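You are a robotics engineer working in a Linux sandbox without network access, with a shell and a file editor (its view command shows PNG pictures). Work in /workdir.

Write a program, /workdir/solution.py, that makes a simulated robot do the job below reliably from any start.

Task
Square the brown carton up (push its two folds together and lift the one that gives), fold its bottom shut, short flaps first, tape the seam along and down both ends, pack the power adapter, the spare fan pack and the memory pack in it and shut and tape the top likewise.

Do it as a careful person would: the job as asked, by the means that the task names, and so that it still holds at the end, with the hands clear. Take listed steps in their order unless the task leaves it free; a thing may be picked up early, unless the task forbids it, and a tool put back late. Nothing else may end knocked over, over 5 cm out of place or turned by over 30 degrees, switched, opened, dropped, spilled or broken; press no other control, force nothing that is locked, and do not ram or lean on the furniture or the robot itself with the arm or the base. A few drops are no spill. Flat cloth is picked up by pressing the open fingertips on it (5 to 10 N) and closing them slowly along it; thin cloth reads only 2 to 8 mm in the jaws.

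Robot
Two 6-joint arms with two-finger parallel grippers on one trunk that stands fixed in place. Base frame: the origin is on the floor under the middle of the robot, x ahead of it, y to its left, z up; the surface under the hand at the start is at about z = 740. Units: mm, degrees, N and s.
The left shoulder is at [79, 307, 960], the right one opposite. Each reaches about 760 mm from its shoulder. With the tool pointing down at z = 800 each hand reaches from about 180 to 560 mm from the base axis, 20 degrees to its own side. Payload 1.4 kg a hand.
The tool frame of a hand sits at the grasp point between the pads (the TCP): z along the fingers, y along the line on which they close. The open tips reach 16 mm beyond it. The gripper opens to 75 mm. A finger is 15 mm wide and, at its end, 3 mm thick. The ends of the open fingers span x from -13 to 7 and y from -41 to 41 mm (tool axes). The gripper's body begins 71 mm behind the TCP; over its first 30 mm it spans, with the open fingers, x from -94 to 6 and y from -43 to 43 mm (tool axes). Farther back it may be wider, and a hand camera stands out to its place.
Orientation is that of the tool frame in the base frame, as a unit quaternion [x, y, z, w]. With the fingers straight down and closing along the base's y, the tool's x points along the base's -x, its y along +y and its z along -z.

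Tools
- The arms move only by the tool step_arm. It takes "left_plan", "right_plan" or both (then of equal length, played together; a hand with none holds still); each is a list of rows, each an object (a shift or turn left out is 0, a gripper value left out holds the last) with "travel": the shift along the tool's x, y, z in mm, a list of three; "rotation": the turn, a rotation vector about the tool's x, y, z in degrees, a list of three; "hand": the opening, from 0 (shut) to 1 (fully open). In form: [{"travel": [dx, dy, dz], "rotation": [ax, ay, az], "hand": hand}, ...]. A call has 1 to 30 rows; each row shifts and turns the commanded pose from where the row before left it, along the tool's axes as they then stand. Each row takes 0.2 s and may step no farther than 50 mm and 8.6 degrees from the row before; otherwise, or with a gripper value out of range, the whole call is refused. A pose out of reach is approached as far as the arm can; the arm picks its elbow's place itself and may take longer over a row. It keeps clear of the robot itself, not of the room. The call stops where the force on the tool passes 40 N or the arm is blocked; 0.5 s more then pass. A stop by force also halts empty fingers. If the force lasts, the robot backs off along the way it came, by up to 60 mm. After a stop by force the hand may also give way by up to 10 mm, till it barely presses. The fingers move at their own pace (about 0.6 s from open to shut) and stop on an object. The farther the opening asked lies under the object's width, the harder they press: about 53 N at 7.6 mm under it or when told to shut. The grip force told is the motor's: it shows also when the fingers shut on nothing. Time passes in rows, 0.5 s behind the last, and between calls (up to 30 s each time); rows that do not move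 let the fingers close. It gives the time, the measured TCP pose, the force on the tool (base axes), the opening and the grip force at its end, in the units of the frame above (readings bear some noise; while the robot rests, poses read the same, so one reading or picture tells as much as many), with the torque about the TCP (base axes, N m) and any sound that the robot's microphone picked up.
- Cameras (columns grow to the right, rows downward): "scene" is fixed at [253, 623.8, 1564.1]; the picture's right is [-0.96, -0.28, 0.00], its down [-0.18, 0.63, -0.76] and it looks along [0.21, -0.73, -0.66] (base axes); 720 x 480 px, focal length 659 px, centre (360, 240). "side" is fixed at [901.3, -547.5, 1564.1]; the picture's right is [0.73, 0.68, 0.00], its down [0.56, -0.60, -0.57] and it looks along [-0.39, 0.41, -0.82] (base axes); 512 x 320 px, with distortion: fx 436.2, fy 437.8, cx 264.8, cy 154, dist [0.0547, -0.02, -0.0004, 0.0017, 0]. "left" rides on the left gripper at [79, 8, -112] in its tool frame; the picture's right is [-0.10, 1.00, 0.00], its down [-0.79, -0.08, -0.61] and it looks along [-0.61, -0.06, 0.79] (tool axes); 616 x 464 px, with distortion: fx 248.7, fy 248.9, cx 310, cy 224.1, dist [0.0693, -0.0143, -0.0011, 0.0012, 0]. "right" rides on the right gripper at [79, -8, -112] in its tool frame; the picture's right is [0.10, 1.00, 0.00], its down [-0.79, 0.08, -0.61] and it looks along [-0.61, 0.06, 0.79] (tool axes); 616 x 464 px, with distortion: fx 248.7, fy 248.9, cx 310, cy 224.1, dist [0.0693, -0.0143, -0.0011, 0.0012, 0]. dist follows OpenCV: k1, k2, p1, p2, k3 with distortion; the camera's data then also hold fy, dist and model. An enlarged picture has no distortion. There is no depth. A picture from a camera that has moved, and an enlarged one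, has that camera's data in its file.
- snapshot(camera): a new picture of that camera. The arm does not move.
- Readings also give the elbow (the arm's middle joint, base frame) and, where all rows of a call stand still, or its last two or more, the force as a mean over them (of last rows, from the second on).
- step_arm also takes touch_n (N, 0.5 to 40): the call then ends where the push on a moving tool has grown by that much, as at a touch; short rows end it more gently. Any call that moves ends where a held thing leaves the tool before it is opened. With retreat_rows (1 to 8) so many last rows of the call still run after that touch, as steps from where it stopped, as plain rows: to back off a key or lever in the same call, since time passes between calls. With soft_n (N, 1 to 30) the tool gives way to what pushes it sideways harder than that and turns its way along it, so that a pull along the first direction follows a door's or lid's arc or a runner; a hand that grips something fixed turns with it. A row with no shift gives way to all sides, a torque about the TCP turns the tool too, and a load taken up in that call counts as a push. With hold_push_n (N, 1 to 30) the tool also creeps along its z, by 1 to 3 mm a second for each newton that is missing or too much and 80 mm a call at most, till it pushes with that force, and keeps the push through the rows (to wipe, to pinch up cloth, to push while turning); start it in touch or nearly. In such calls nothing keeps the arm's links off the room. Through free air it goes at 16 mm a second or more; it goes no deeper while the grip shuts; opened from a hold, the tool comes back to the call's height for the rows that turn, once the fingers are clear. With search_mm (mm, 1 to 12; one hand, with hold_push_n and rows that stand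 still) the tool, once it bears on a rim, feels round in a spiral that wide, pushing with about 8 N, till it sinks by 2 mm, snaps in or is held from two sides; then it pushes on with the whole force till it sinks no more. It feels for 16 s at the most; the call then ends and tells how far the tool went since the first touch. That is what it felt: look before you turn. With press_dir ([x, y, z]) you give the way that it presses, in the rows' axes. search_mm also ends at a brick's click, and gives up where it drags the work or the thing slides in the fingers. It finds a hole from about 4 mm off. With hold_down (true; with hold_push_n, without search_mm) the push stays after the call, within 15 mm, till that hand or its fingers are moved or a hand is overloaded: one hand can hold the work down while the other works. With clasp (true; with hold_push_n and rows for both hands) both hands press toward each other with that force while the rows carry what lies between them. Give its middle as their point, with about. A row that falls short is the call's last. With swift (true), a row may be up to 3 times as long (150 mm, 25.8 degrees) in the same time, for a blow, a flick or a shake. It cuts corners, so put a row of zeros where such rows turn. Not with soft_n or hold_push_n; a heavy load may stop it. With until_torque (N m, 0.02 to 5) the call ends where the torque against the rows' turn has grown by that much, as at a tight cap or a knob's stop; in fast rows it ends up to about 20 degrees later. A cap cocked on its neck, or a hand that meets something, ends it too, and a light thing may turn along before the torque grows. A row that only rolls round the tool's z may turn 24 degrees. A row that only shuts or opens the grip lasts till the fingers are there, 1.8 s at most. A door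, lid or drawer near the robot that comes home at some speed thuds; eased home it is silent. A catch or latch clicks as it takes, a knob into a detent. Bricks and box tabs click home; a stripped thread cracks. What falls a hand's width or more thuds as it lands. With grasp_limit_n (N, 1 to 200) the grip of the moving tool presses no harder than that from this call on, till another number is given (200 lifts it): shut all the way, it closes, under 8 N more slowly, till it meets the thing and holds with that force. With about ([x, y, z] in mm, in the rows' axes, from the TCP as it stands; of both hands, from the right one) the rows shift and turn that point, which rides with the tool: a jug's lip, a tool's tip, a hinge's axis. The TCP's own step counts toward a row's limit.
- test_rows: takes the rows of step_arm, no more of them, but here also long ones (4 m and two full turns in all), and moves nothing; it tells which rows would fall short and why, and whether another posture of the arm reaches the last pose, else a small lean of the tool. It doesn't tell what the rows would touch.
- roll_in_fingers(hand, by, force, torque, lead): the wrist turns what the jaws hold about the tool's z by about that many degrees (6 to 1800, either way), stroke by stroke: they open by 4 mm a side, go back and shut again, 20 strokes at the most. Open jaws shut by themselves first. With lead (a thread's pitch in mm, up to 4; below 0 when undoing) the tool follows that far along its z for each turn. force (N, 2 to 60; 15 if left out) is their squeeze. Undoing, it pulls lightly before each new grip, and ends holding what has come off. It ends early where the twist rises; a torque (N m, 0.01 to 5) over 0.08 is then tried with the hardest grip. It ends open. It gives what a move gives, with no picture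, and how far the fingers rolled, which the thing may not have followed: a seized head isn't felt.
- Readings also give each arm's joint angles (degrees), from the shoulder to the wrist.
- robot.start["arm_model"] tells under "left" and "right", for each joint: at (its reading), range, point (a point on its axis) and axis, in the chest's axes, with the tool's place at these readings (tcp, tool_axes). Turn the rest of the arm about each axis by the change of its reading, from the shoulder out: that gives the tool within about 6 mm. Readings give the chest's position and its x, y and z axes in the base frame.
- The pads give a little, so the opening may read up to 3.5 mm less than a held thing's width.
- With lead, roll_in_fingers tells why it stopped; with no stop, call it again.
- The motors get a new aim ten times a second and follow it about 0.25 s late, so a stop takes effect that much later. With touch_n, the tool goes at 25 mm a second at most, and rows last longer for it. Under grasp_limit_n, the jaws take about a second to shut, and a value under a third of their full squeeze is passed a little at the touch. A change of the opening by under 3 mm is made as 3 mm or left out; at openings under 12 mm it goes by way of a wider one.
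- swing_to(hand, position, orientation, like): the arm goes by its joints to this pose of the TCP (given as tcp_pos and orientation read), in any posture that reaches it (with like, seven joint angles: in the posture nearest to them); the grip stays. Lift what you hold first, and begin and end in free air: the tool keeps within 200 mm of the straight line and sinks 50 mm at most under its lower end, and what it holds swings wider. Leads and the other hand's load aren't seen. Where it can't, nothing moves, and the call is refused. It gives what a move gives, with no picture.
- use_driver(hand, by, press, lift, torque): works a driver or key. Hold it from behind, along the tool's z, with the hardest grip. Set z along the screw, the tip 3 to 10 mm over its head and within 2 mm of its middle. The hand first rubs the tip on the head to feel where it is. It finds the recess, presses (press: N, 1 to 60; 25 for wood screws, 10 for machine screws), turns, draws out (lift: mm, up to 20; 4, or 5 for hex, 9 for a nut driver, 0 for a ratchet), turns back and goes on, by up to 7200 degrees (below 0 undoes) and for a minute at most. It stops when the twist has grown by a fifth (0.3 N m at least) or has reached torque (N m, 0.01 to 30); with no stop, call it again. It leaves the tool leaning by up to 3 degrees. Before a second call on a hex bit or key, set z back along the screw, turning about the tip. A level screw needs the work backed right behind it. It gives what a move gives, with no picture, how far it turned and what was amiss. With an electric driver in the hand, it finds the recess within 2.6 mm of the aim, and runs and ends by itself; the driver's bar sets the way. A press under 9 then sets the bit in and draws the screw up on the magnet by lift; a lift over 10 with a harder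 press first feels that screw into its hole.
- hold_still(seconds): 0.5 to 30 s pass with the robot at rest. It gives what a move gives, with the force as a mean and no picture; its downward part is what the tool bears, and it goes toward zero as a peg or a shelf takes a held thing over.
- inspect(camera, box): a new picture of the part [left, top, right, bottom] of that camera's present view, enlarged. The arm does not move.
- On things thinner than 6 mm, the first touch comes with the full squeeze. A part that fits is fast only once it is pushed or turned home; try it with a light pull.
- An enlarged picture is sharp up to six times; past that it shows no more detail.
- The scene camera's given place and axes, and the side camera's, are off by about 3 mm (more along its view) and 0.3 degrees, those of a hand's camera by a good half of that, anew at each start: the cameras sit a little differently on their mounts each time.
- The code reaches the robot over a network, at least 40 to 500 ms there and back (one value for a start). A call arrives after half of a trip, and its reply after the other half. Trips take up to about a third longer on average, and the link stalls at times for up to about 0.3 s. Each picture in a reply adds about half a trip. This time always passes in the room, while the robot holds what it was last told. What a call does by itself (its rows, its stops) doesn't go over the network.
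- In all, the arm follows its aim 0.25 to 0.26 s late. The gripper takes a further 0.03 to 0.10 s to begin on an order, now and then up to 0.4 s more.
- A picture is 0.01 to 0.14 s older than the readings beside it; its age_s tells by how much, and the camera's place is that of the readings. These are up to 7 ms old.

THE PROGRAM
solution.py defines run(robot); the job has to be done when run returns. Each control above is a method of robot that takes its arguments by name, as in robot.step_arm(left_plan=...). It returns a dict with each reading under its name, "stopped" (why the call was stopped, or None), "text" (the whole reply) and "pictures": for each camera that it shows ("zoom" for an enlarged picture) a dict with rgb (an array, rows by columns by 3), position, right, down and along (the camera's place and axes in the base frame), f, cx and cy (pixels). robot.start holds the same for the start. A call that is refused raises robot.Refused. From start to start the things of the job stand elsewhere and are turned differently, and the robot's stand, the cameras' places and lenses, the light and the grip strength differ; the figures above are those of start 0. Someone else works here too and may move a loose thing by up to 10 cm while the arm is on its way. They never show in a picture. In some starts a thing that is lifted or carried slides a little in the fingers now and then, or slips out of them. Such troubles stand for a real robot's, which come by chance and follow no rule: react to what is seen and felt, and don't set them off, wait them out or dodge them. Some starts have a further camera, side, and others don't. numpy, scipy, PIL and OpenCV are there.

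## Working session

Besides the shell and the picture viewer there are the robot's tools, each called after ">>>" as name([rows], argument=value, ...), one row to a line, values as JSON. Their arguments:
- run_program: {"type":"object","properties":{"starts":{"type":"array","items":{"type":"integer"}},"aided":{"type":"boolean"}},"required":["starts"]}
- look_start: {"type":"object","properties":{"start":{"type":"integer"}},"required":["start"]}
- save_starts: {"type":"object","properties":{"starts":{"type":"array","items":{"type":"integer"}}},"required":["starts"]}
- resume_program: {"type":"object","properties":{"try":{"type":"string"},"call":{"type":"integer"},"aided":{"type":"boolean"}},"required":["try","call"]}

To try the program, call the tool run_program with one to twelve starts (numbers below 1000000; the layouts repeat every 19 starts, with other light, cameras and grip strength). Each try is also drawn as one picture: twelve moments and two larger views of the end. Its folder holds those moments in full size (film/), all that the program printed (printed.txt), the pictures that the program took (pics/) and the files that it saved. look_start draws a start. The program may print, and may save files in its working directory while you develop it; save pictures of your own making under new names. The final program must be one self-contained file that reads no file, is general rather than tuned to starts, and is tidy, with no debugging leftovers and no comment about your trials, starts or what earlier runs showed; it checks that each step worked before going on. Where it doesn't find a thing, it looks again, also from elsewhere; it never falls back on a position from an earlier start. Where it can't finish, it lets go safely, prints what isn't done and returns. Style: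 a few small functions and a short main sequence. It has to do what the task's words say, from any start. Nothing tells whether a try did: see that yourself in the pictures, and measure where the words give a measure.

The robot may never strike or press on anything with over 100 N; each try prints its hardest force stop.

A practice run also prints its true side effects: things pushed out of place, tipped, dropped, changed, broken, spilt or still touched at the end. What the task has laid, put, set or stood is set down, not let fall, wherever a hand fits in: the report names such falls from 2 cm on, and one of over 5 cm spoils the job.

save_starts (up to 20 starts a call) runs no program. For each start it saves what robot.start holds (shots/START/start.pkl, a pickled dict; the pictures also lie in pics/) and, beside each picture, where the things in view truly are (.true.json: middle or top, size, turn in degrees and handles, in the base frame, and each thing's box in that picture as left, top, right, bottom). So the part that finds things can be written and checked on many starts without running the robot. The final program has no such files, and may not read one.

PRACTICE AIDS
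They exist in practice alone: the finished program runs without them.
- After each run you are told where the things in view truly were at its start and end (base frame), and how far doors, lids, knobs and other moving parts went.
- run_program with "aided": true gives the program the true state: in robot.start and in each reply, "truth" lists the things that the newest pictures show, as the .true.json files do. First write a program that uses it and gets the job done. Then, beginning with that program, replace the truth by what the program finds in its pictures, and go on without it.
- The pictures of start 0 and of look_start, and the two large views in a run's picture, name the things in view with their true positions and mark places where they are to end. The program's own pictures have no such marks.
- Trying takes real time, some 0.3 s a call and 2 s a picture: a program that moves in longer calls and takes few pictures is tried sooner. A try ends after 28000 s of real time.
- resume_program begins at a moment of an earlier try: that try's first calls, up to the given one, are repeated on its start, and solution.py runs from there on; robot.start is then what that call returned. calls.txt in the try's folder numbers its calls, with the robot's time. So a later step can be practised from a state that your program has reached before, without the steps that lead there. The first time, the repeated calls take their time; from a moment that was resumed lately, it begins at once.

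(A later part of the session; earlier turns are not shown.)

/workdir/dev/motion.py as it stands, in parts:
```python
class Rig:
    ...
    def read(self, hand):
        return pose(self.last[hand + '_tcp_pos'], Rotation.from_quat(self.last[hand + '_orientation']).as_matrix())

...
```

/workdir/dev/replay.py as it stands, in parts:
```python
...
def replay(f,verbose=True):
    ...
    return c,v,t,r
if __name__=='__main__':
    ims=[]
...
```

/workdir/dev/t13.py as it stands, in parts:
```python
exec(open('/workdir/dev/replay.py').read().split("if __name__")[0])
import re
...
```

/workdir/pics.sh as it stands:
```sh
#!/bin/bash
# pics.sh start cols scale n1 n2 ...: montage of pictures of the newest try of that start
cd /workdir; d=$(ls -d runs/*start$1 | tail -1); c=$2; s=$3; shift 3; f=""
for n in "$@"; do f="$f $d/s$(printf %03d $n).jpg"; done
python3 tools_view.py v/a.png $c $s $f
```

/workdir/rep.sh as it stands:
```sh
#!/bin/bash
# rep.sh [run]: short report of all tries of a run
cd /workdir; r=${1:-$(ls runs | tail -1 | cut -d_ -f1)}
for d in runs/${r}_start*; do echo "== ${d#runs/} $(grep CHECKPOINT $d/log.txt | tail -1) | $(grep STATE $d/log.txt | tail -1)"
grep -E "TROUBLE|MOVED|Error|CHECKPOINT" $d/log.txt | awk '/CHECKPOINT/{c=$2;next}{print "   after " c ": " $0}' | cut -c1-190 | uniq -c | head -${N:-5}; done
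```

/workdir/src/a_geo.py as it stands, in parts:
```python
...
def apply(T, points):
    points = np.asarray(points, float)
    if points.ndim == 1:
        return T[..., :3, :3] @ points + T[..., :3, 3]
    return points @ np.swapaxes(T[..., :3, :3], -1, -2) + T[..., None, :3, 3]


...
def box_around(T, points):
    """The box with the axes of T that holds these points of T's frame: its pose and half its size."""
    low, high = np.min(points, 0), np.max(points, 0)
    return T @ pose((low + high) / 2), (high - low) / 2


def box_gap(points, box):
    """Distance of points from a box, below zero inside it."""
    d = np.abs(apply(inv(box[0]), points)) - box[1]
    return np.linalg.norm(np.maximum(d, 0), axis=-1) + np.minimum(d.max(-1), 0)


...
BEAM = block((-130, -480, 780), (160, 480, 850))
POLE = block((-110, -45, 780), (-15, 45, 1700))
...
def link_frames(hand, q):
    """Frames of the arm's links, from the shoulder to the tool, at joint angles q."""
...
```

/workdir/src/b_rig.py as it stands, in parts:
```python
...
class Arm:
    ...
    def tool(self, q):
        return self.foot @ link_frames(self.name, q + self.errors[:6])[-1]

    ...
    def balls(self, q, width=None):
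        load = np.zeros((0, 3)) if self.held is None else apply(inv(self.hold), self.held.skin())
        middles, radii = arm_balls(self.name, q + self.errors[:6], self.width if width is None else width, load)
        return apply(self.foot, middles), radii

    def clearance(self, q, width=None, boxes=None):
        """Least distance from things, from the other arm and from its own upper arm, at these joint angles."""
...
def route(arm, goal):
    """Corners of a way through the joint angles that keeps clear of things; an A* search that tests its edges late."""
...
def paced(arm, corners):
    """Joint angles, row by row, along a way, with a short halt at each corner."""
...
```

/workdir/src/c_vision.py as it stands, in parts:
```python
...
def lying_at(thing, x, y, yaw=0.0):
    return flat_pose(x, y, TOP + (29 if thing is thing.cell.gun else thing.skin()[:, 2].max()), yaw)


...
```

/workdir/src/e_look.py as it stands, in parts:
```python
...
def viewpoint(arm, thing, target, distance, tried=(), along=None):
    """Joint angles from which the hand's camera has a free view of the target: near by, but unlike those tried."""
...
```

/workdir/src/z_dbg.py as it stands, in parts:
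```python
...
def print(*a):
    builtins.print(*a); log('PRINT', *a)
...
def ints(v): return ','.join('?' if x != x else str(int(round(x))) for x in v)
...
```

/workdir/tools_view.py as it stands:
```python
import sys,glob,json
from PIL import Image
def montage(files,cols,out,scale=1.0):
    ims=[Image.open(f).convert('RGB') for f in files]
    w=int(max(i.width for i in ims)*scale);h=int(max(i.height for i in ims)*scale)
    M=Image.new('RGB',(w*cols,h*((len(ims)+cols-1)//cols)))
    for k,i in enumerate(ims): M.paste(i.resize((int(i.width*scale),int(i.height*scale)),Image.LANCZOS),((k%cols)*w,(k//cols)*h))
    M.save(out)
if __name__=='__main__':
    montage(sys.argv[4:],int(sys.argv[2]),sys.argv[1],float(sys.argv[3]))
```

>>> run_program(starts=[40,44,47,48,49,54], aided=true)

```text
start 40: the program ran to its end; ended at 193 s after 84 calls; force stops 0; side effects: none; picture: runs/081_start40/film.png
truly, at the start (base frame, mm): brown carton middle [330.0, -55.0, 750.0], turned -90.0 degrees; power adapter middle [452.0, 132.0, 763.0], turned -87.0 degrees; brown carton inside top [290.0, -55.0, 826.0], turned -90.0 degrees; spare fan pack middle [217.0, 118.0, 761.0], turned -120.0 degrees; memory pack middle [444.0, 279.0, 758.0], turned 72.0 degrees; brown carton front bottom flap middle [246.0, -55.0, 750.0], turned to 0.0 degrees (shut 90.0, open 0.0); brown carton left bottom flap middle [250.0, -20.0, 756.0], turned to 0.0 degrees (shut 90.0, open 0.0); brown carton left wall middle [330.0, -20.0, 756.0], turned to 2.0 degrees (shut 90.0, open 0.0); brown carton back bottom flap middle [246.0, -205.0, 759.0], turned to 0.0 degrees (shut 90.0, open 0.0); brown carton back wall middle [330.0, -205.0, 759.0], turned to 178.0 degrees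 (shut 90.0, open 0.0); grey work board middle [360.0, -130.0, 744.0], turned -90.0 degrees; brown carton right bottom flap middle [250.0, -240.0, 752.0], turned to -0.0 degrees (shut 90.0, open 0.0); brown carton left top flap middle [410.0, -20.0, 756.0], turned to 0.0 degrees (shut 90.0, open 0.0); brown carton front top flap middle [414.0, -55.0, 750.0], turned to 0.0 degrees (shut 90.0, open 0.0); brown carton right wall middle [330.0, -240.0, 752.0], turned to 2.0 degrees (shut 90.0, open 0.0); brown carton back top flap middle [414.0, -205.0, 759.0], turned to 0.0 degrees (shut 90.0, open 0.0)
truly, at the end (base frame, mm): brown carton middle [330.0, -55.0, 750.0], turned -90.0 degrees; power adapter middle [452.0, 132.0, 763.0], turned -87.0 degrees; brown carton inside top [290.0, -55.0, 826.0], turned -90.0 degrees; spare fan pack middle [217.0, 118.0, 761.0], turned -120.0 degrees; memory pack middle [444.0, 279.0, 758.0], turned 72.0 degrees; red tape gun middle [356.0, -438.0, 777.0], turned 6.0 degrees; brown carton right wall middle [330.0, -240.0, 752.0], turned to 2.0 degrees (shut 90.0, open 0.0); brown carton right bottom flap middle [250.0, -240.0, 752.0], turned to -0.0 degrees (shut 90.0, open 0.0); brown carton back wall middle [330.0, -205.0, 759.0], turned to 178.0 degrees (shut 90.0, open 0.0); brown carton back bottom flap middle [246.0, -205.0, 759.0], turned to 0.0 degrees (shut 90.0, open 0.0); brown carton right top flap middle [410.0, -240.0, 752.0], turned to -0.0 degrees (shut 90.0, open 0.0); brown carton back top flap middle [414.0, -205.0, 759.0], turned to 0.0 degrees (shut 90.0, open 0.0); grey work board middle [360.0, -130.0, 744.0], turned -90.0 degrees; brown carton front bottom flap middle [246.0, -55.0, 750.0], turned to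 0.0 degrees (shut 90.0, open 0.0); brown carton front top flap middle [414.0, -55.0, 750.0], turned to 0.0 degrees (shut 90.0, open 0.0); brown carton left bottom flap middle [250.0, -20.0, 756.0], turned to 0.0 degrees (shut 90.0, open 0.0)
truly, parts that move: brown carton front bottom flap turns from 90 (shut) to 0 (open) degrees: 0 at the start, 0 to 0 on the way, 0 at the end; brown carton left bottom flap turns from 90 (shut) to 0 (open) degrees: 0 at the start, 0 to 0 on the way, 0 at the end; brown carton left wall turns from 90 (shut) to 0 (open) degrees: 2 at the start, 2 to 2 on the way, 2 at the end; brown carton back bottom flap turns from 90 (shut) to 0 (open) degrees: 0 at the start, 0 to 0 on the way, 0 at the end; brown carton back wall turns from 90 (shut) to 0 (open) degrees: 178 at the start, 178 to 178 on the way, 178 at the end; brown carton right bottom flap turns from 90 (shut) to 0 (open) degrees: -0 at the start, -0 to -0 on the way, -0 at the end; brown carton left top flap turns from 90 (shut) to 0 (open) degrees: 0 at the start, 0 to 0 on the way, 0 at the end; brown carton front top flap turns from 90 (shut) to 0 (open) degrees: 0 at the start, 0 to 0 on the way, 0 at the end
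Trouble: the right hand has no free way.
Trouble: a move was stopped: out of reach.
Trouble: a move was stopped: out of reach.
Trouble: a move was stopped: out of reach.
Trouble: a move was stopped: out of reach.

start 44: the program ran to its end; ended at 1095 s after 500 calls; force stops 0; side effects: none; picture: runs/081_start44/film.png
truly, at the start (base frame, mm): brown carton middle [380.0, -255.0, 750.0], turned -90.0 degrees; power adapter middle [502.0, -68.0, 763.0], turned -87.0 degrees; brown carton inside top [340.0, -255.0, 826.0], turned -90.0 degrees; spare fan pack middle [301.0, -81.0, 761.0], turned 83.0 degrees; memory pack middle [468.0, 81.0, 758.0], turned -47.0 degrees; brown carton back bottom flap middle [296.0, -405.0, 759.0], turned to 0.0 degrees (shut 90.0, open 0.0); brown carton back wall middle [380.0, -405.0, 759.0], turned to 178.0 degrees (shut 90.0, open 0.0); brown carton front bottom flap middle [296.0, -255.0, 750.0], turned to 0.0 degrees (shut 90.0, open 0.0); grey work board middle [410.0, -330.0, 744.0], turned -90.0 degrees; brown carton left bottom flap middle [300.0, -220.0, 756.0], turned to 0.0 degrees (shut 90.0, open 0.0); brown carton back top flap middle [464.0, -405.0, 759.0], turned to 0.0 degrees (shut 90.0, open 0.0); brown carton left wall middle [380.0, -220.0, 756.0], turned to 2.0 degrees (shut 90.0, open 0.0); brown carton front top flap middle [464.0, -255.0, 750.0], turned to 0.0 degrees (shut 90.0, open 0.0); brown carton left top flap middle [460.0, -220.0, 756.0], turned to 0.0 degrees (shut 90.0, open 0.0); red tape gun middle [406.0, -638.0, 777.0], turned 6.0 degrees; carton leaflet middle [731.0, -260.0, 873.0], turned -96.0 degrees
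truly, at the end (base frame, mm): brown carton middle [482.0, -107.0, 795.0], turned -48.0 degrees; power adapter middle [427.0, -224.0, 770.0], turned -138.0 degrees; brown carton inside top [425.0, -159.0, 756.0], turned -48.0 degrees; spare fan pack middle [490.0, -180.0, 768.0], turned 41.0 degrees; memory pack middle [477.0, -184.0, 791.0], turned -139.0 degrees; brown carton back top flap middle [398.0, -186.0, 841.0], turned to 90.3 degrees (shut 90.0, open 0.0); brown carton back wall middle [370.0, -212.0, 795.0], turned to 90.9 degrees (shut 90.0, open 0.0); grey work board middle [411.0, -331.0, 744.0], turned -90.0 degrees; brown carton right top flap middle [475.0, -214.0, 837.0], turned to 89.9 degrees (shut 90.0, open 0.0); brown carton right wall middle [501.0, -242.0, 795.0], turned to 89.1 degrees (shut 90.0, open 0.0); brown carton back bottom flap middle [398.0, -186.0, 750.0], turned to 90.0 degrees (shut 90.0, open 0.0); brown carton left top flap middle [377.0, -105.0, 834.0], turned to 95.0 degrees (shut 90.0, open 0.0); brown carton front top flap middle [454.0, -133.0, 841.0], turned to 90.3 degrees (shut 90.0, open 0.0); red tape gun middle [406.0, -643.0, 777.0], turned 5.0 degrees; brown carton left wall middle [351.0, -77.0, 795.0], turned to 89.1 degrees (shut 90.0, open 0.0); brown carton left bottom flap middle [377.0, -105.0, 755.0], turned to 92.4 degrees (shut 90.0, open 0.0)
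truly, parts that move: brown carton back bottom flap turns from 90 (shut) to 0 (open) degrees: 0 at the start, -12.9 to 90.3 on the way, 90 at the end; brown carton back wall turns from 90 (shut) to 0 (open) degrees: 178 at the start, 45 to 178 on the way, 90.9 at the end; brown carton front bottom flap turns from 90 (shut) to 0 (open) degrees: 0 at the start, -4 to 90.6 on the way, 90 at the end; brown carton left bottom flap turns from 90 (shut) to 0 (open) degrees: 0 at the start, 0 to 171.8 on the way, 92.4 at the end; brown carton back top flap turns from 90 (shut) to 0 (open) degrees: 0 at the start, 0 to 90.5 on the way, 90.3 at the end; brown carton left wall turns from 90 (shut) to 0 (open) degrees: 2 at the start, 2 to 135 on the way, 89.1 at the end; brown carton front top flap turns from 90 (shut) to 0 (open) degrees: 0 at the start, -9.6 to 90.3 on the way, 90.3 at the end; brown carton left top flap turns from 90 (shut) to 0 (open) degrees: 0 at the start, 0 to 172 on the way, 95 at the end
Trouble: a hand cannot reach its aim.

start 47: the program ran to its end; ended at 689 s after 283 calls; force stops 0; side effects: none; picture: runs/081_start47/film.png
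truly, at the start (base frame, mm): brown carton middle [526.0, -183.0, 750.0], turned -90.0 degrees; power adapter middle [690.0, -16.0, 763.0], turned -9.0 degrees; brown carton inside top [486.0, -183.0, 826.0], turned -90.0 degrees; spare fan pack middle [429.0, -16.0, 761.0], turned -115.0 degrees; memory pack middle [677.0, 125.0, 758.0], turned -95.0 degrees; brown carton front bottom flap middle [442.0, -183.0, 750.0], turned to 0.0 degrees (shut 90.0, open 0.0); brown carton left bottom flap middle [446.0, -148.0, 756.0], turned to 0.0 degrees (shut 90.0, open 0.0); brown carton back bottom flap middle [443.0, -333.0, 759.0], turned to 0.0 degrees (shut 90.0, open 0.0); brown carton right bottom flap middle [447.0, -368.0, 752.0], turned to -0.0 degrees (shut 90.0, open 0.0); brown carton left wall middle [526.0, -148.0, 756.0], turned to 2.0 degrees (shut 90.0, open 0.0); brown carton back wall middle [526.0, -333.0, 759.0], turned to 178.0 degrees (shut 90.0, open 0.0); grey work board middle [556.0, -258.0, 744.0], turned -90.0 degrees; brown carton right wall middle [526.0, -368.0, 752.0], turned to 2.0 degrees (shut 90.0, open 0.0); brown carton front top flap middle [610.0, -183.0, 750.0], turned to 0.0 degrees (shut 90.0, open 0.0); brown carton left top flap middle [606.0, -148.0, 756.0], turned to 0.0 degrees (shut 90.0, open 0.0); brown carton back top flap middle [610.0, -333.0, 759.0], turned to 0.0 degrees (shut 90.0, open 0.0)
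truly, at the end (base frame, mm): brown carton middle [541.0, -25.0, 795.0], turned -46.0 degrees; power adapter middle [690.0, -16.0, 763.0], turned -9.0 degrees; brown carton inside top [485.0, -78.0, 756.0], turned -46.0 degrees; spare fan pack middle [481.0, 127.0, 761.0], turned -116.0 degrees; memory pack middle [678.0, 125.0, 758.0], turned -95.0 degrees; brown carton back top flap middle [434.0, -135.0, 879.0], turned to 0.7 degrees (shut 90.0, open 0.0); brown carton back wall middle [434.0, -135.0, 795.0], turned to 92.4 degrees (shut 90.0, open 0.0); red tape gun middle [524.0, -569.0, 777.0], turned 31.0 degrees; brown carton right top flap middle [564.0, -161.0, 875.0], turned to -0.0 degrees (shut 90.0, open 0.0); grey work board middle [557.0, -258.0, 744.0], turned -90.0 degrees; brown carton right wall middle [564.0, -161.0, 795.0], turned to 87.6 degrees (shut 90.0, open 0.0); brown carton back bottom flap middle [461.0, -109.0, 750.0], turned to 90.2 degrees (shut 90.0, open 0.0); brown carton left top flap middle [410.0, 1.0, 875.0], turned to 0.0 degrees (shut 90.0, open 0.0)
truly, parts that move: brown carton front bottom flap turns from 90 (shut) to 0 (open) degrees: 0 at the start, 0 to 90.3 on the way, 90.2 at the end; brown carton left bottom flap turns from 90 (shut) to 0 (open) degrees: 0 at the start, 0 to 172 on the way, 89.9 at the end; brown carton back bottom flap turns from 90 (shut) to 0 (open) degrees: 0 at the start, -12.2 to 90.3 on the way, 90.2 at the end; brown carton right bottom flap turns from 90 (shut) to 0 (open) degrees: -0 at the start, -0 to 98.7 on the way, 89.9 at the end; brown carton left wall turns from 90 (shut) to 0 (open) degrees: 2 at the start, 2 to 135 on the way, 87.6 at the end; brown carton back wall turns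 from 90 (shut) to 0 (open) degrees: 178 at the start, 45 to 178 on the way, 92.4 at the end; brown carton right wall turns from 90 (shut) to 0 (open) degrees: 2 at the start, 2 to 135 on the way, 87.6 at the end; brown carton front top flap turns from 90 (shut) to 0 (open) degrees: 0 at the start, -11.5 to 4.8 on the way, -1.3 at the end
Trouble: the power adapter lies where it cannot be gripped.
Trouble: the power adapter lies where it cannot be gripped.
Trouble: the power adapter lies where it cannot be gripped.
Trouble: the power adapter lies where it cannot be gripped.
Trouble: the power adapter lies where it cannot be gripped.

start 48: the program ran to its end; ended at 1228 s after 484 calls; force stops 0; side effects: none; picture: runs/081_start48/film.png
truly, at the start (base frame, mm): brown carton middle [430.0, -205.0, 750.0], turned -90.0 degrees; power adapter middle [500.0, -30.0, 763.0], turned -175.0 degrees; brown carton inside top [390.0, -205.0, 826.0], turned -90.0 degrees; spare fan pack middle [318.0, -42.0, 761.0], turned -43.0 degrees; memory pack middle [596.0, 96.0, 758.0], turned -84.0 degrees; brown carton back bottom flap middle [346.0, -355.0, 759.0], turned to 0.0 degrees (shut 90.0, open 0.0); brown carton front bottom flap middle [346.0, -205.0, 750.0], turned to 0.0 degrees (shut 90.0, open 0.0); brown carton left bottom flap middle [350.0, -170.0, 756.0], turned to 0.0 degrees (shut 90.0, open 0.0); brown carton right bottom flap middle [350.0, -390.0, 752.0], turned to -0.0 degrees (shut 90.0, open 0.0); brown carton back wall middle [430.0, -355.0, 759.0], turned to 178.0 degrees (shut 90.0, open 0.0); brown carton left wall middle [430.0, -170.0, 756.0], turned to 2.0 degrees (shut 90.0, open 0.0); grey work board middle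 [460.0, -280.0, 744.0], turned -90.0 degrees; brown carton right wall middle [430.0, -390.0, 752.0], turned to 2.0 degrees (shut 90.0, open 0.0); brown carton back top flap middle [514.0, -355.0, 759.0], turned to 0.0 degrees (shut 90.0, open 0.0); brown carton front top flap middle [514.0, -205.0, 750.0], turned to 0.0 degrees (shut 90.0, open 0.0); brown carton left top flap middle [510.0, -170.0, 756.0], turned to 0.0 degrees (shut 90.0, open 0.0)
truly, at the end (base frame, mm): brown carton middle [481.0, -68.0, 795.0], turned -47.0 degrees; power adapter middle [422.0, -185.0, 770.0], turned -135.0 degrees; brown carton inside top [425.0, -121.0, 756.0], turned -47.0 degrees; spare fan pack middle [487.0, -140.0, 768.0], turned 44.0 degrees; memory pack middle [477.0, -145.0, 791.0], turned -137.0 degrees; brown carton back wall middle [367.0, -172.0, 795.0], turned to 89.2 degrees (shut 90.0, open 0.0); brown carton back top flap middle [395.0, -146.0, 841.0], turned to 90.2 degrees (shut 90.0, open 0.0); grey work board middle [461.0, -281.0, 744.0], turned -90.0 degrees; brown carton right top flap middle [475.0, -173.0, 837.0], turned to 89.9 degrees (shut 90.0, open 0.0); red tape gun middle [455.0, -594.0, 777.0], turned 6.0 degrees; brown carton right wall middle [501.0, -202.0, 795.0], turned to 90.8 degrees (shut 90.0, open 0.0); brown carton back bottom flap middle [395.0, -146.0, 750.0], turned to 90.0 degrees (shut 90.0, open 0.0); brown carton left top flap middle [373.0, -67.0, 836.0], turned to 92.0 degrees (shut 90.0, open 0.0); brown carton front top flap middle [453.0, -94.0, 841.0], turned to 90.3 degrees (shut 90.0, open 0.0); brown carton left wall middle [348.0, -39.0, 795.0], turned to 90.8 degrees (shut 90.0, open 0.0); brown carton left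 bottom flap middle [373.0, -67.0, 754.0], turned to 90.2 degrees (shut 90.0, open 0.0)
truly, parts that move: brown carton back bottom flap turns from 90 (shut) to 0 (open) degrees: 0 at the start, -14.5 to 90.3 on the way, 90 at the end; brown carton front bottom flap turns from 90 (shut) to 0 (open) degrees: 0 at the start, -3 to 90.6 on the way, 90 at the end; brown carton left bottom flap turns from 90 (shut) to 0 (open) degrees: 0 at the start, 0 to 172 on the way, 90.2 at the end; brown carton right bottom flap turns from 90 (shut) to 0 (open) degrees: -0 at the start, -0 to 98.1 on the way, 89.7 at the end; brown carton back wall turns from 90 (shut) to 0 (open) degrees: 178 at the start, 45 to 178 on the way, 89.2 at the end; brown carton left wall turns from 90 (shut) to 0 (open) degrees: 2 at the start, 2 to 135 on the way, 90.8 at the end; brown carton right wall turns from 90 (shut) to 0 (open) degrees: 2 at the start, 2 to 135 on the way, 90.8 at the end; brown carton back top flap turns from 90 (shut) to 0 (open) degrees: 0 at the start, 0 to 90.4 on the way, 90.2 at the end

start 49: the program ran to its end; ended at 1084 s after 509 calls; force stops 0; side effects: none; picture: runs/081_start49/film.png
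truly, at the start (base frame, mm): brown carton middle [426.0, -93.0, 750.0], turned -99.0 degrees; power adapter middle [552.0, 82.0, 763.0], turned -87.0 degrees; brown carton inside top [387.0, -87.0, 826.0], turned -99.0 degrees; spare fan pack middle [316.0, 104.0, 761.0], turned 111.0 degrees; memory pack middle [534.0, 178.0, 758.0], turned -30.0 degrees; brown carton front bottom flap middle [343.0, -80.0, 750.0], turned to 0.0 degrees (shut 90.0, open 0.0); brown carton left bottom flap middle [353.0, -46.0, 756.0], turned to 0.0 degrees (shut 90.0, open 0.0); brown carton back bottom flap middle [319.0, -228.0, 759.0], turned to 0.0 degrees (shut 90.0, open 0.0); brown carton left wall middle [432.0, -58.0, 756.0], turned to 2.0 degrees (shut 90.0, open 0.0); brown carton back wall middle [402.0, -241.0, 759.0], turned to 178.0 degrees (shut 90.0, open 0.0); brown carton right bottom flap middle [317.0, -263.0, 752.0], turned to -0.0 degrees (shut 90.0, open 0.0); grey work board middle [460.0, -180.0, 744.0], turned -90.0 degrees; brown carton right wall middle [396.0, -276.0, 752.0], turned to 2.0 degrees (shut 90.0, open 0.0); brown carton front top flap middle [509.0, -106.0, 750.0], turned to 0.0 degrees (shut 90.0, open 0.0); brown carton left top flap middle [510.0, -71.0, 756.0], turned to 0.0 degrees (shut 90.0, open 0.0); brown carton back top flap middle [485.0, -254.0, 759.0], turned to 0.0 degrees (shut 90.0, open 0.0)
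truly, at the end (base frame, mm): brown carton middle [485.0, -66.0, 795.0], turned -48.0 degrees; power adapter middle [428.0, -179.0, 770.0], turned -139.0 degrees; brown carton inside top [428.0, -117.0, 756.0], turned -48.0 degrees; spare fan pack middle [495.0, -143.0, 768.0], turned 44.0 degrees; memory pack middle [480.0, -147.0, 791.0], turned -137.0 degrees; red tape gun middle [455.0, -491.0, 777.0], turned 5.0 degrees; brown carton back wall middle [372.0, -170.0, 795.0], turned to 90.7 degrees (shut 90.0, open 0.0); brown carton back top flap middle [400.0, -145.0, 841.0], turned to 90.2 degrees (shut 90.0, open 0.0); brown carton right top flap middle [478.0, -173.0, 837.0], turned to 89.9 degrees (shut 90.0, open 0.0); brown carton right wall middle [504.0, -201.0, 795.0], turned to 89.3 degrees (shut 90.0, open 0.0); brown carton back bottom flap middle [400.0, -145.0, 750.0], turned to 90.0 degrees (shut 90.0, open 0.0); grey work board middle [461.0, -181.0, 744.0], turned -90.0 degrees; brown carton left top flap middle [379.0, -63.0, 837.0], turned to 90.0 degrees (shut 90.0, open 0.0); brown carton front top flap middle [457.0, -92.0, 841.0], turned to 90.3 degrees (shut 90.0, open 0.0); brown carton left wall middle [353.0, -35.0, 795.0], turned to 89.3 degrees (shut 90.0, open 0.0); brown carton left bottom flap middle [379.0, -63.0, 755.0], turned to 91.6 degrees (shut 90.0, open 0.0)
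truly, parts that move: brown carton front bottom flap turns from 90 (shut) to 0 (open) degrees: 0 at the start, -3.2 to 90.6 on the way, 90 at the end; brown carton left bottom flap turns from 90 (shut) to 0 (open) degrees: 0 at the start, 0 to 172 on the way, 91.6 at the end; brown carton back bottom flap turns from 90 (shut) to 0 (open) degrees: 0 at the start, -22.1 to 90.3 on the way, 90 at the end; brown carton left wall turns from 90 (shut) to 0 (open) degrees: 2 at the start, 2 to 135 on the way, 89.3 at the end; brown carton back wall turns from 90 (shut) to 0 (open) degrees: 178 at the start, 45 to 178 on the way, 90.7 at the end; brown carton right bottom flap turns from 90 (shut) to 0 (open) degrees: -0 at the start, -0 to 100.6 on the way, 89.7 at the end; brown carton right wall turns from 90 (shut) to 0 (open) degrees: 2 at the start, 2 to 135 on the way, 89.3 at the end; brown carton front top flap turns from 90 (shut) to 0 (open) degrees: 0 at the start, -9.2 to 90.3 on the way, 90.3 at the end
Trouble: the fan pack slipped out of the left hand.

start 54: the program ran to its end; ended at 1299 s after 509 calls; force stops 0; side effects: none; picture: runs/081_start54/film.png
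truly, at the start (base frame, mm): brown carton middle [529.0, -128.0, 750.0], turned -95.0 degrees; power adapter middle [643.0, 33.0, 763.0], turned -86.0 degrees; brown carton inside top [490.0, -125.0, 826.0], turned -95.0 degrees; spare fan pack middle [667.0, 137.0, 761.0], turned 150.0 degrees; memory pack middle [549.0, 171.0, 758.0], turned -50.0 degrees; brown carton front bottom flap middle [446.0, -121.0, 750.0], turned to 0.0 degrees (shut 90.0, open 0.0); brown carton left bottom flap middle [453.0, -86.0, 756.0], turned to 0.0 degrees (shut 90.0, open 0.0); brown carton back bottom flap middle [432.0, -270.0, 759.0], turned to 0.0 degrees (shut 90.0, open 0.0); brown carton right bottom flap middle [433.0, -305.0, 752.0], turned to -0.0 degrees (shut 90.0, open 0.0); brown carton left wall middle [532.0, -93.0, 756.0], turned to 2.0 degrees (shut 90.0, open 0.0); brown carton back wall middle [515.0, -277.0, 759.0], turned to 178.0 degrees (shut 90.0, open 0.0); brown carton right wall middle [512.0, -313.0, 752.0], turned to 2.0 degrees (shut 90.0, open 0.0); grey work board middle [554.0, -230.0, 744.0], turned -89.0 degrees; brown carton left top flap middle [612.0, -100.0, 756.0], turned to 0.0 degrees (shut 90.0, open 0.0); brown carton front top flap middle [613.0, -136.0, 750.0], turned to 0.0 degrees (shut 90.0, open 0.0); brown carton back top flap middle [599.0, -285.0, 759.0], turned to 0.0 degrees (shut 90.0, open 0.0)
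truly, at the end (base frame, mm): brown carton middle [546.0, -35.0, 795.0], turned -47.0 degrees; power adapter middle [491.0, -153.0, 770.0], turned -137.0 degrees; brown carton inside top [490.0, -87.0, 756.0], turned -47.0 degrees; spare fan pack middle [552.0, -106.0, 768.0], turned 44.0 degrees; memory pack middle [544.0, -112.0, 791.0], turned 43.0 degrees; brown carton back wall middle [434.0, -140.0, 795.0], turned to 90.5 degrees (shut 90.0, open 0.0); brown carton back top flap middle [462.0, -114.0, 841.0], turned to 90.2 degrees (shut 90.0, open 0.0); red tape gun middle [550.0, -542.0, 777.0], turned 6.0 degrees; brown carton right top flap middle [540.0, -142.0, 837.0], turned to 89.9 degrees (shut 90.0, open 0.0); grey work board middle [555.0, -231.0, 744.0], turned -89.0 degrees; brown carton right wall middle [565.0, -170.0, 795.0], turned to 89.5 degrees (shut 90.0, open 0.0); brown carton back bottom flap middle [462.0, -114.0, 750.0], turned to 90.0 degrees (shut 90.0, open 0.0); brown carton left top flap middle [440.0, -33.0, 831.0], turned to 99.1 degrees (shut 90.0, open 0.0); brown carton front top flap middle [518.0, -61.0, 841.0], turned to 90.3 degrees (shut 90.0, open 0.0)
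truly, parts that move: brown carton front bottom flap turns from 90 (shut) to 0 (open) degrees: 0 at the start, -3.1 to 90.5 on the way, 90 at the end; brown carton left bottom flap turns from 90 (shut) to 0 (open) degrees: 0 at the start, 0 to 172 on the way, 91.2 at the end; brown carton back bottom flap turns from 90 (shut) to 0 (open) degrees: 0 at the start, -11.8 to 90.3 on the way, 90 at the end; brown carton right bottom flap turns from 90 (shut) to 0 (open) degrees: -0 at the start, -0 to 101.9 on the way, 89.7 at the end; brown carton left wall turns from 90 (shut) to 0 (open) degrees: 2 at the start, 2 to 135 on the way, 89.5 at the end; brown carton back wall turns from 90 (shut) to 0 (open) degrees: 178 at the start, 45 to 178 on the way, 90.5 at the end; brown carton right wall turns from 90 (shut) to 0 (open) degrees: 2 at the start, 2 to 135 on the way, 89.5 at the end; brown carton left top flap turns from 90 (shut) to 0 (open) degrees: 0 at the start, 0 to 172 on the way, 99.1 at the end
```

```bash
cd /workdir; ./rep.sh
```

```text
== 081_start40  | 
      1    after : TROUBLE the right hand has no free way < route go find survey doing steps
      4    after : TROUBLE a move was stopped: out of reach < go find survey doing
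      1    after :     if not attempt(cell, step, *a): raise RuntimeError('gave up')
      1    after : RuntimeError: gave up
== 081_start44 CHECKPOINT end 500 t 1094.9 | STATE err -1,-2,0,0 T -1,?,90,90,? E -1,90,90,85,90
      1    after surveyed: TROUBLE a hand cannot reach its aim < park make_room doing
== 081_start47 CHECKPOINT turned 245 t 584.2 | STATE err -2,3,1,0 T -2,0,0,1,-1 E -2,-1,-1,3,-1
      5    after turned: TROUBLE the power adapter lies where it cannot be gripped < best_hold approach take stow pack_in
      1    after turned:     if not attempt(cell, step, *a): raise RuntimeError('gave up')
      1    after turned: RuntimeError: gave up
== 081_start48 CHECKPOINT end 484 t 1227.6 | STATE err -2,-3,-1,0 T 1,?,90,90,? E 0,90,90,86,89
== 081_start49 CHECKPOINT end 509 t 1083.5 | STATE err -3,-1,0,0 T -1,90,90,90,90 E -1,90,90,86,88
      1    after pack1: TROUBLE the fan pack slipped out of the left hand < lose_hold go approach stow pack_in
== 081_start54 CHECKPOINT end 509 t 1298.6 | STATE err -1,-3,0,0 T 0,?,90,90,90 E -1,90,90,86,89
```

```bash
cd /workdir; head -44 runs/081_start40/log.txt | cut -c1-190; echo; awk '/CHECKPOINT surveyed/{f=1} f' runs/081_start47/log.txt | head -24 | cut -c1-150;  awk '/CHECKPOINT turned/{f=1} f' runs/081_start47/log.txt | head -8 | cut -c1-150; grep -B8 -A3 "cannot reach" runs/081_start44/log.txt | head -14 | cut -c1-150
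```

```text
see1 scene carton 1.00/208 d1.7 err -6,3,1,0 T 88,0,0,0,0 E 88,0,0,0,0
see2 scene board NO
see3 scene tape gun NO
see4 scene fan pack NO
see5 scene power adapter NO
see6 scene memory pack NO
see7 right carton 1.00/184 d1.3 err -3,2,1,0 T 88,0,0,0,0 E 88,0,0,0,0
see8 right board 0.94/144 d3.6 err -1,21,4 -0.3
see9 right fan pack NO
see10 right power adapter 0.98/64 d5.6 err 2,4,0 -0.1
see11 right memory pack 0.96/24 d10.7 err 3,5,0 -3.6
see12 right carton 1.00/138 d1.9 err -2,1,1,0 T 88,0,0,0,0 E 88,0,0,0,0
see13 right board 1.00/78 d6.3 err -1,21,4 -0.3
see14 right fan pack NO
see15 right carton 0.98/180 d1.1 err -2,1,1,0 T 88,0,0,0,0 E 88,0,0,0,0
see16 right board 0.88/140 d4.2 err -1,21,4 -0.3
see17 right fan pack NO
see18 right carton 0.98/84 d2.0 err -2,1,1,0 T 88,0,0,0,0 E 88,0,0,0,0
see19 right board 0.79/41 d5.5 err -1,21,4 -0.3
see20 right fan pack NO
TROUBLE the right hand has no free way < route go find survey doing steps
PRINT Trouble: the right hand has no free way.
see21 scene carton 0.99/86 d1.5 err -2,1,1,0 T 88,0,0,0,0 E 88,0,0,0,0
see22 scene board NO
see23 scene tape gun NO
see24 scene fan pack NO
see25 right carton 0.99/185 d1.0 err -2,1,2,0 T 88,0,0,0,0 E 88,0,0,0,0
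see26 right board 1.00/129 d6.7 err -1,2,4 -0.3
see27 right fan pack NO
see28 right carton 1.00/178 d1.4 err -2,1,2,0 T 88,0,0,0,0 E 88,0,0,0,0
see29 right board 0.98/175 d4.5 err -1,2,4 -0.3
see30 right fan pack 0.94/29 d6.2 err -1,1,0 0.7
see31 right carton 1.00/139 d1.5 err -2,1,2,0 T 88,0,0,0,0 E 88,0,0,1,0
see32 right board 1.00/128 d5.5 err -1,2,4 -0.3
see33 right carton 0.96/106 d1.8 err -2,1,2,0 T 88,0,0,0,0 E 88,0,0,1,0
see34 right board 0.78/95 d4.6 err -1,2,4 -0.3
      [29] right hand out of reach, approached as far as the arm can: row 27 (row 27: the arm would meet the robot's body; short by 8.0 mm and 3.0 degrees)
TROUBLE a move was stopped: out of reach < go find survey doing
PRINT Trouble: a move was stopped: out of reach.
see35 scene carton 0.99/82 d1.4 err -2,1,2,0 T 88,0,0,0,0 E 88,0,0,1,0
see36 scene board NO
see37 scene tape gun NO
see38 right carton 0.99/183 d1.0 err -2,1,2,0 T 88,0,0,0,0 E 88,0,0,1,0
see39 right board 1.00/132 d6.7 err -2,2,4 -0.3

CHECKPOINT surveyed 31 t 63.9
see29 scene fan pack NO
see30 left fan pack 0.99/105 d0.8 err 1,0,0 -0.1
[35] l 237,-45,90 F-1,-2,-1 w75 | 526,-258,753 y90 t0 88,0,0,0,0
[36] l 238,-4,90 F1,0,1 w75 | 526,-258,753 y90 t0 88,0,0,0,0
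[37] l 240,0,91 F0,0,-1 w55 | 526,-258,753 y90 t0 88,0,0,0,0
[38] l 241,-11,92 F0,2,1 w55 | 526,-258,753 y90 t0 88,0,0,0,0
[39] l 384,-46,41 F0,1,1 w55 | 526,-258,753 y90 t0 88,0,0,0,0
[40] l 385,-20,39 F-1,0,0 w55 | 526,-258,753 y90 t0 88,0,0,0,0
[41] l 385,-5,37 F0,1,-2 w55 | 526,-258,753 y90 t0 88,0,0,0,0
[42] l 386,-1,39 F0,1,0 w55 | 526,-258,753 y90 t0 88,0,0,0,0
[43] l 386,0,40 F0,0,2 w75 | 526,-258,753 y90 t0 88,0,0,0,0
[44] l 386,-56,42 F-1,0,0 w75 | 526,-258,753 y90 t0 88,0,0,0,0
see31 left fan pack 1.00/89 d1.0 err 0,1,0 0.6
STATE err 1,1,2,0 T 88,0,0,0,0 E 88,1,0,0,0
CHECKPOINT room 47 t 94.2
see32 scene carton 1.00/50 d2.9 err 1,1,2,0 T 88,0,0,0,0 E 88,1,0,0,0
see33 left carton 0.91/116 d2.9 err 1,1,2,0 T 88,0,0,0,0 E 88,1,0,0,0
see34 right carton 0.97/120 d2.0 err 1,1,2,0 T 88,0,0,0,0 E 88,1,0,0,0
[53] l 212,5,9 F2,-4,2 r -205,-1,3 F1,0,2 | 526,-258,753 y90 t0 88,0,0,0,0
[55] l 164,56,6 F7,-5,-2 r -164,-47,5 F-6,-4,5 | 526,-231,804 y90 t0 45,0,0,0,0
[56] l 108,81,6 F4,-4,0 r -113,-72,4 F-1,-11,-2 | 527,-174,828 y90 t1 -3,0,0,0,0
[57] l 260,-32,9 F-1,1,-2 | 527,-174,827 y90 t0 -3,0,0,0,0
[58] r -87,-34,7 F-2,-3,1 | 529,-99,804 y89 t0 -45,0,0,0,0
CHECKPOINT turned 245 t 584.2
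see82 left power adapter 0.96/95 d1.9 err 3,4,-1 0.3
TROUBLE the power adapter lies where it cannot be gripped < best_hold approach take stow pack_in
PRINT Trouble: the power adapter lies where it cannot be gripped.
[248] l -1,-172,166 F3,1,-2 w40 | 488,-80,795 y134 t0 -2,0,0,1,-1
[249] r -93,365,261 F-1,-1,2 | 488,-80,795 y134 t0 -2,0,0,1,-1
see83 left carton 0.73/97 d3.4 err -2,0,1,0 T -2,0,0,1,-1 E -2,-1,-1,3,-2
see84 left power adapter 0.97/98 d1.7 err 4,3,-1 -0.0
STATE err 0,1,2,0 T 88,0,0,0,0 E 87,0,0,0,0
CHECKPOINT surveyed 33 t 74.1
see27 scene fan pack 0.89/24 d4.8 err 1,3,0 -2.9
see28 left fan pack 1.00/113 d0.8 err 1,2,0 -0.3
[37] l 249,-40,95 F4,-1,2 w75 | 380,-330,753 y90 t0 88,0,0,0,0
[38] l 249,-4,93 F-2,0,0 w75 | 380,-330,753 y90 t0 88,0,0,0,0
[39] l 249,-2,95 F-1,-1,-1 w55 | 380,-330,753 y90 t0 88,0,0,0,0
[40] l 252,-12,96 F4,0,3 w55 | 380,-330,753 y90 t0 88,0,0,0,0
TROUBLE a hand cannot reach its aim < park make_room doing
[40] l 252,-12,96 F4,0,3 w55 | 380,-330,753 y90 t0 88,0,0,0,0
PRINT Trouble: a hand cannot reach its aim.
[41] l 253,-92,92 F0,1,1 w55 | 380,-330,753 y90 t0 88,0,0,0,0
[43] l 249,-21,93 F-2,0,-2 w55 | 380,-330,753 y90 t0 88,0,0,0,0
[44] l 250,-4,94 F1,0,2 w55 | 380,-330,753 y90 t0 88,0,0,0,0
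```

```bash
cd /workdir; ./pics.sh 40 4 0.5 2 3 8 20 23 34; python3 - <<'EOF'
import re
L=open('/workdir/runs/081_start40/calls.txt').read().split('\n')
print('\n'.join(l[:150] for l in L[:32]))
EOF
```

```text
1 0.2 s snapshot
2 3.3 s step_arm
3 6.5 s step_arm
4 6.8 s snapshot
5 10.3 s step_arm
6 10.6 s snapshot
7 15.8 s step_arm
8 16.1 s snapshot
9 20.2 s step_arm
10 20.5 s snapshot
11 23.1 s step_arm
12 23.4 s snapshot
13 27.9 s step_arm
14 30.1 s step_arm
15 31.7 s step_arm
16 36.9 s step_arm
17 37.2 s snapshot
18 38.7 s step_arm
19 39.9 s step_arm
20 40.2 s snapshot
21 43.3 s step_arm
22 43.6 s snapshot
23 49.5 s step_arm
24 49.7 s snapshot
25 52.7 s step_arm
26 53.0 s snapshot
27 58.6 s step_arm
28 58.9 s snapshot
29 66.2 s step_arm
30 68.6 s step_arm
31 70.8 s step_arm
32 72.4 s step_arm
```

View /workdir/v/a.png

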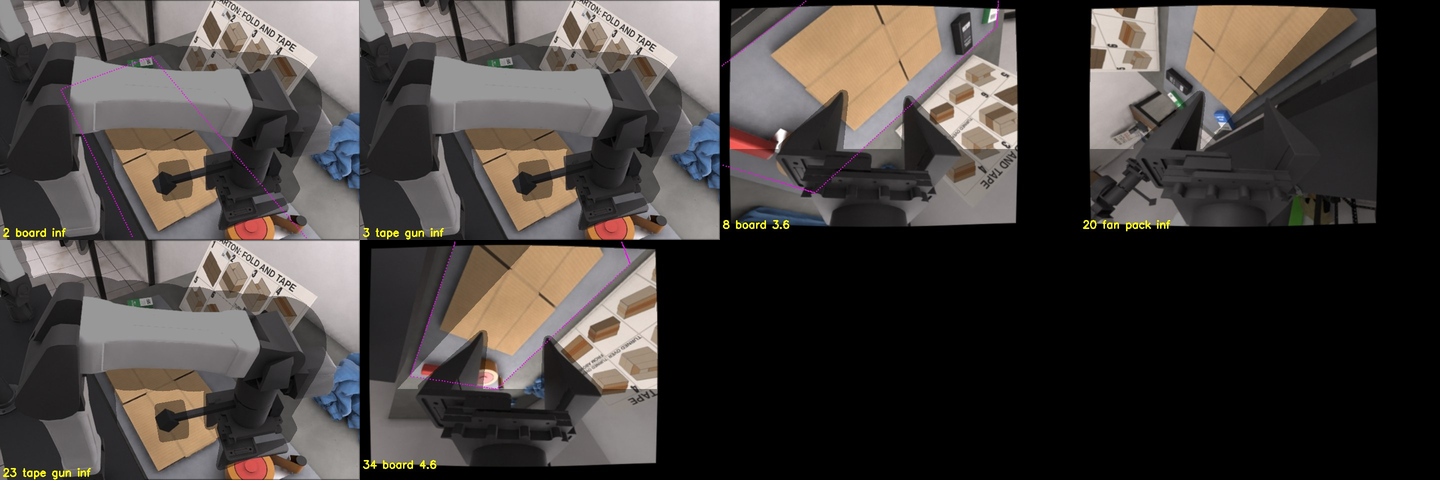

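```bash
cd /workdir; cat > dev/t20.py <<'EOF'
exec(open('/workdir/dev/replay.py').read().split("if __name__")[0])
for n in (20,34):
    c,v,t,r=replay(f'/workdir/runs/081_start40/s{n:03d}.pkl',False); arm=c.right
    near=lying_at(c.gun,*apply(c.board.place,(-70,-320,0))[:2])
    q=viewpoint(arm,c.gun,near[:3,3],420); T=arm.tool(q)
    print('from',ints(arm.order),'to',ints(q),ints(T[:3,3]),'clear',arm.clearance(q),arm.clearance(arm.order))
    try: P=paced(arm,route(arm,q))
    except Trouble as e: print(e); P=paced(arm,[arm.order,q])
    for k in range(0,len(P),2):
        m,r=arm.balls(P[k]); up=apply(link_frames('right',P[k])[0],[(0,0,z) for z in range(-50,251,50)])
        g=np.linalg.norm(m[:,None]-up,axis=-1)-r[:,None]-52; g=g[:-5]; i=np.unravel_index(g.argmin(),g.shape)
        print(k+1,ints(P[k]),ints(arm.tool(P[k])[:3,3]),f'c{arm.clearance(P[k]):.0f} up{g.min():.0f}',tuple(map(int,i)),*[f'{(box_gap(m,box_around(np.eye(4),B))-r).min():.0f}' for B in (BEAM,POLE)])
EOF
python3 dev/t20.py
```

```text
from 26,-40,144,49,77,-89 to 122,48,132,74,104,-5 74,-239,865 clear -33.10063507348275 33.745397511421345
the right hand has no free way
1 32,-35,143,51,79,-84 238,-196,928 c35 up36 (12, 0) 68 189
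3 44,-24,142,54,82,-73 204,-183,898 c29 up29 (12, 0) 29 158
5 56,-13,140,57,85,-63 169,-180,876 c12 up26 (12, 0) 12 126
7 67,-2,139,60,89,-53 138,-187,862 c4 up24 (8, 0) 4 95
9 79,8,138,63,92,-43 114,-198,855 c-18 up22 (8, 0) -18 66
11 89,18,136,65,95,-34 97,-211,854 c-23 up21 (6, 0) -23 20
13 99,27,135,68,97,-25 87,-222,855 c-33 up19 (6, 0) -33 -27
15 109,36,134,70,100,-16 80,-231,859 c-58 up12 (41, 2) -32 -58
17 118,44,133,73,102,-9 76,-237,863 c-40 up3 (41, 3) -32 -40
19 122,48,132,74,104,-5 74,-239,865 c-33 up-2 (41, 3) -33 -27
from 31,-12,119,62,96,92 to 96,50,126,77,116,-3 125,-214,865 clear -33.00943632173005 67.69256424711205
1 33,-11,118,62,100,89 272,-137,965 c69 up131 (25, 1) 123 180
3 37,-9,116,64,107,82 271,-143,964 c70 up126 (25, 2) 127 166
5 41,-7,114,66,115,75 271,-148,966 c72 up122 (25, 2) 136 157
7 45,-5,112,68,122,68 273,-153,972 c73 up123 (25, 2) 146 155
9 49,-3,111,70,129,61 276,-155,981 c75 up114 (39, 2) 142 154
11 54,-1,109,71,137,54 280,-155,995 c77 up98 (39, 2) 144 156
13 58,1,107,73,144,47 284,-151,1012 c78 up88 (39, 2) 153 145
15 62,3,106,75,152,40 287,-143,1032 c78 up78 (38, 3) 167 132
17 66,5,104,77,159,33 288,-131,1055 c74 up74 (38, 4) 181 118
19 68,6,103,77,163,30 287,-123,1067 c70 up70 (38, 4) 186 110
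21 71,11,106,77,157,26 269,-111,1024 c61 up61 (38, 4) 140 99
23 75,17,109,77,151,22 248,-108,983 c54 up54 (38, 4) 102 84
25 78,22,112,77,145,18 224,-113,947 c47 up47 (38, 4) 63 70
27 82,28,115,77,139,13 200,-125,917 c17 up41 (41, 3) 17 56
29 86,34,118,77,133,9 176,-145,892 c-18 up30 (41, 3) -18 39
31 90,40,121,77,126,5 153,-169,875 c-33 up21 (41, 3) -33 20
33 94,47,124,77,119,0 133,-198,866 c-35 up12 (41, 3) -35 -1
35 96,50,126,77,116,-3 125,-214,865 c-33 up9 (41, 3) -33 -11
```

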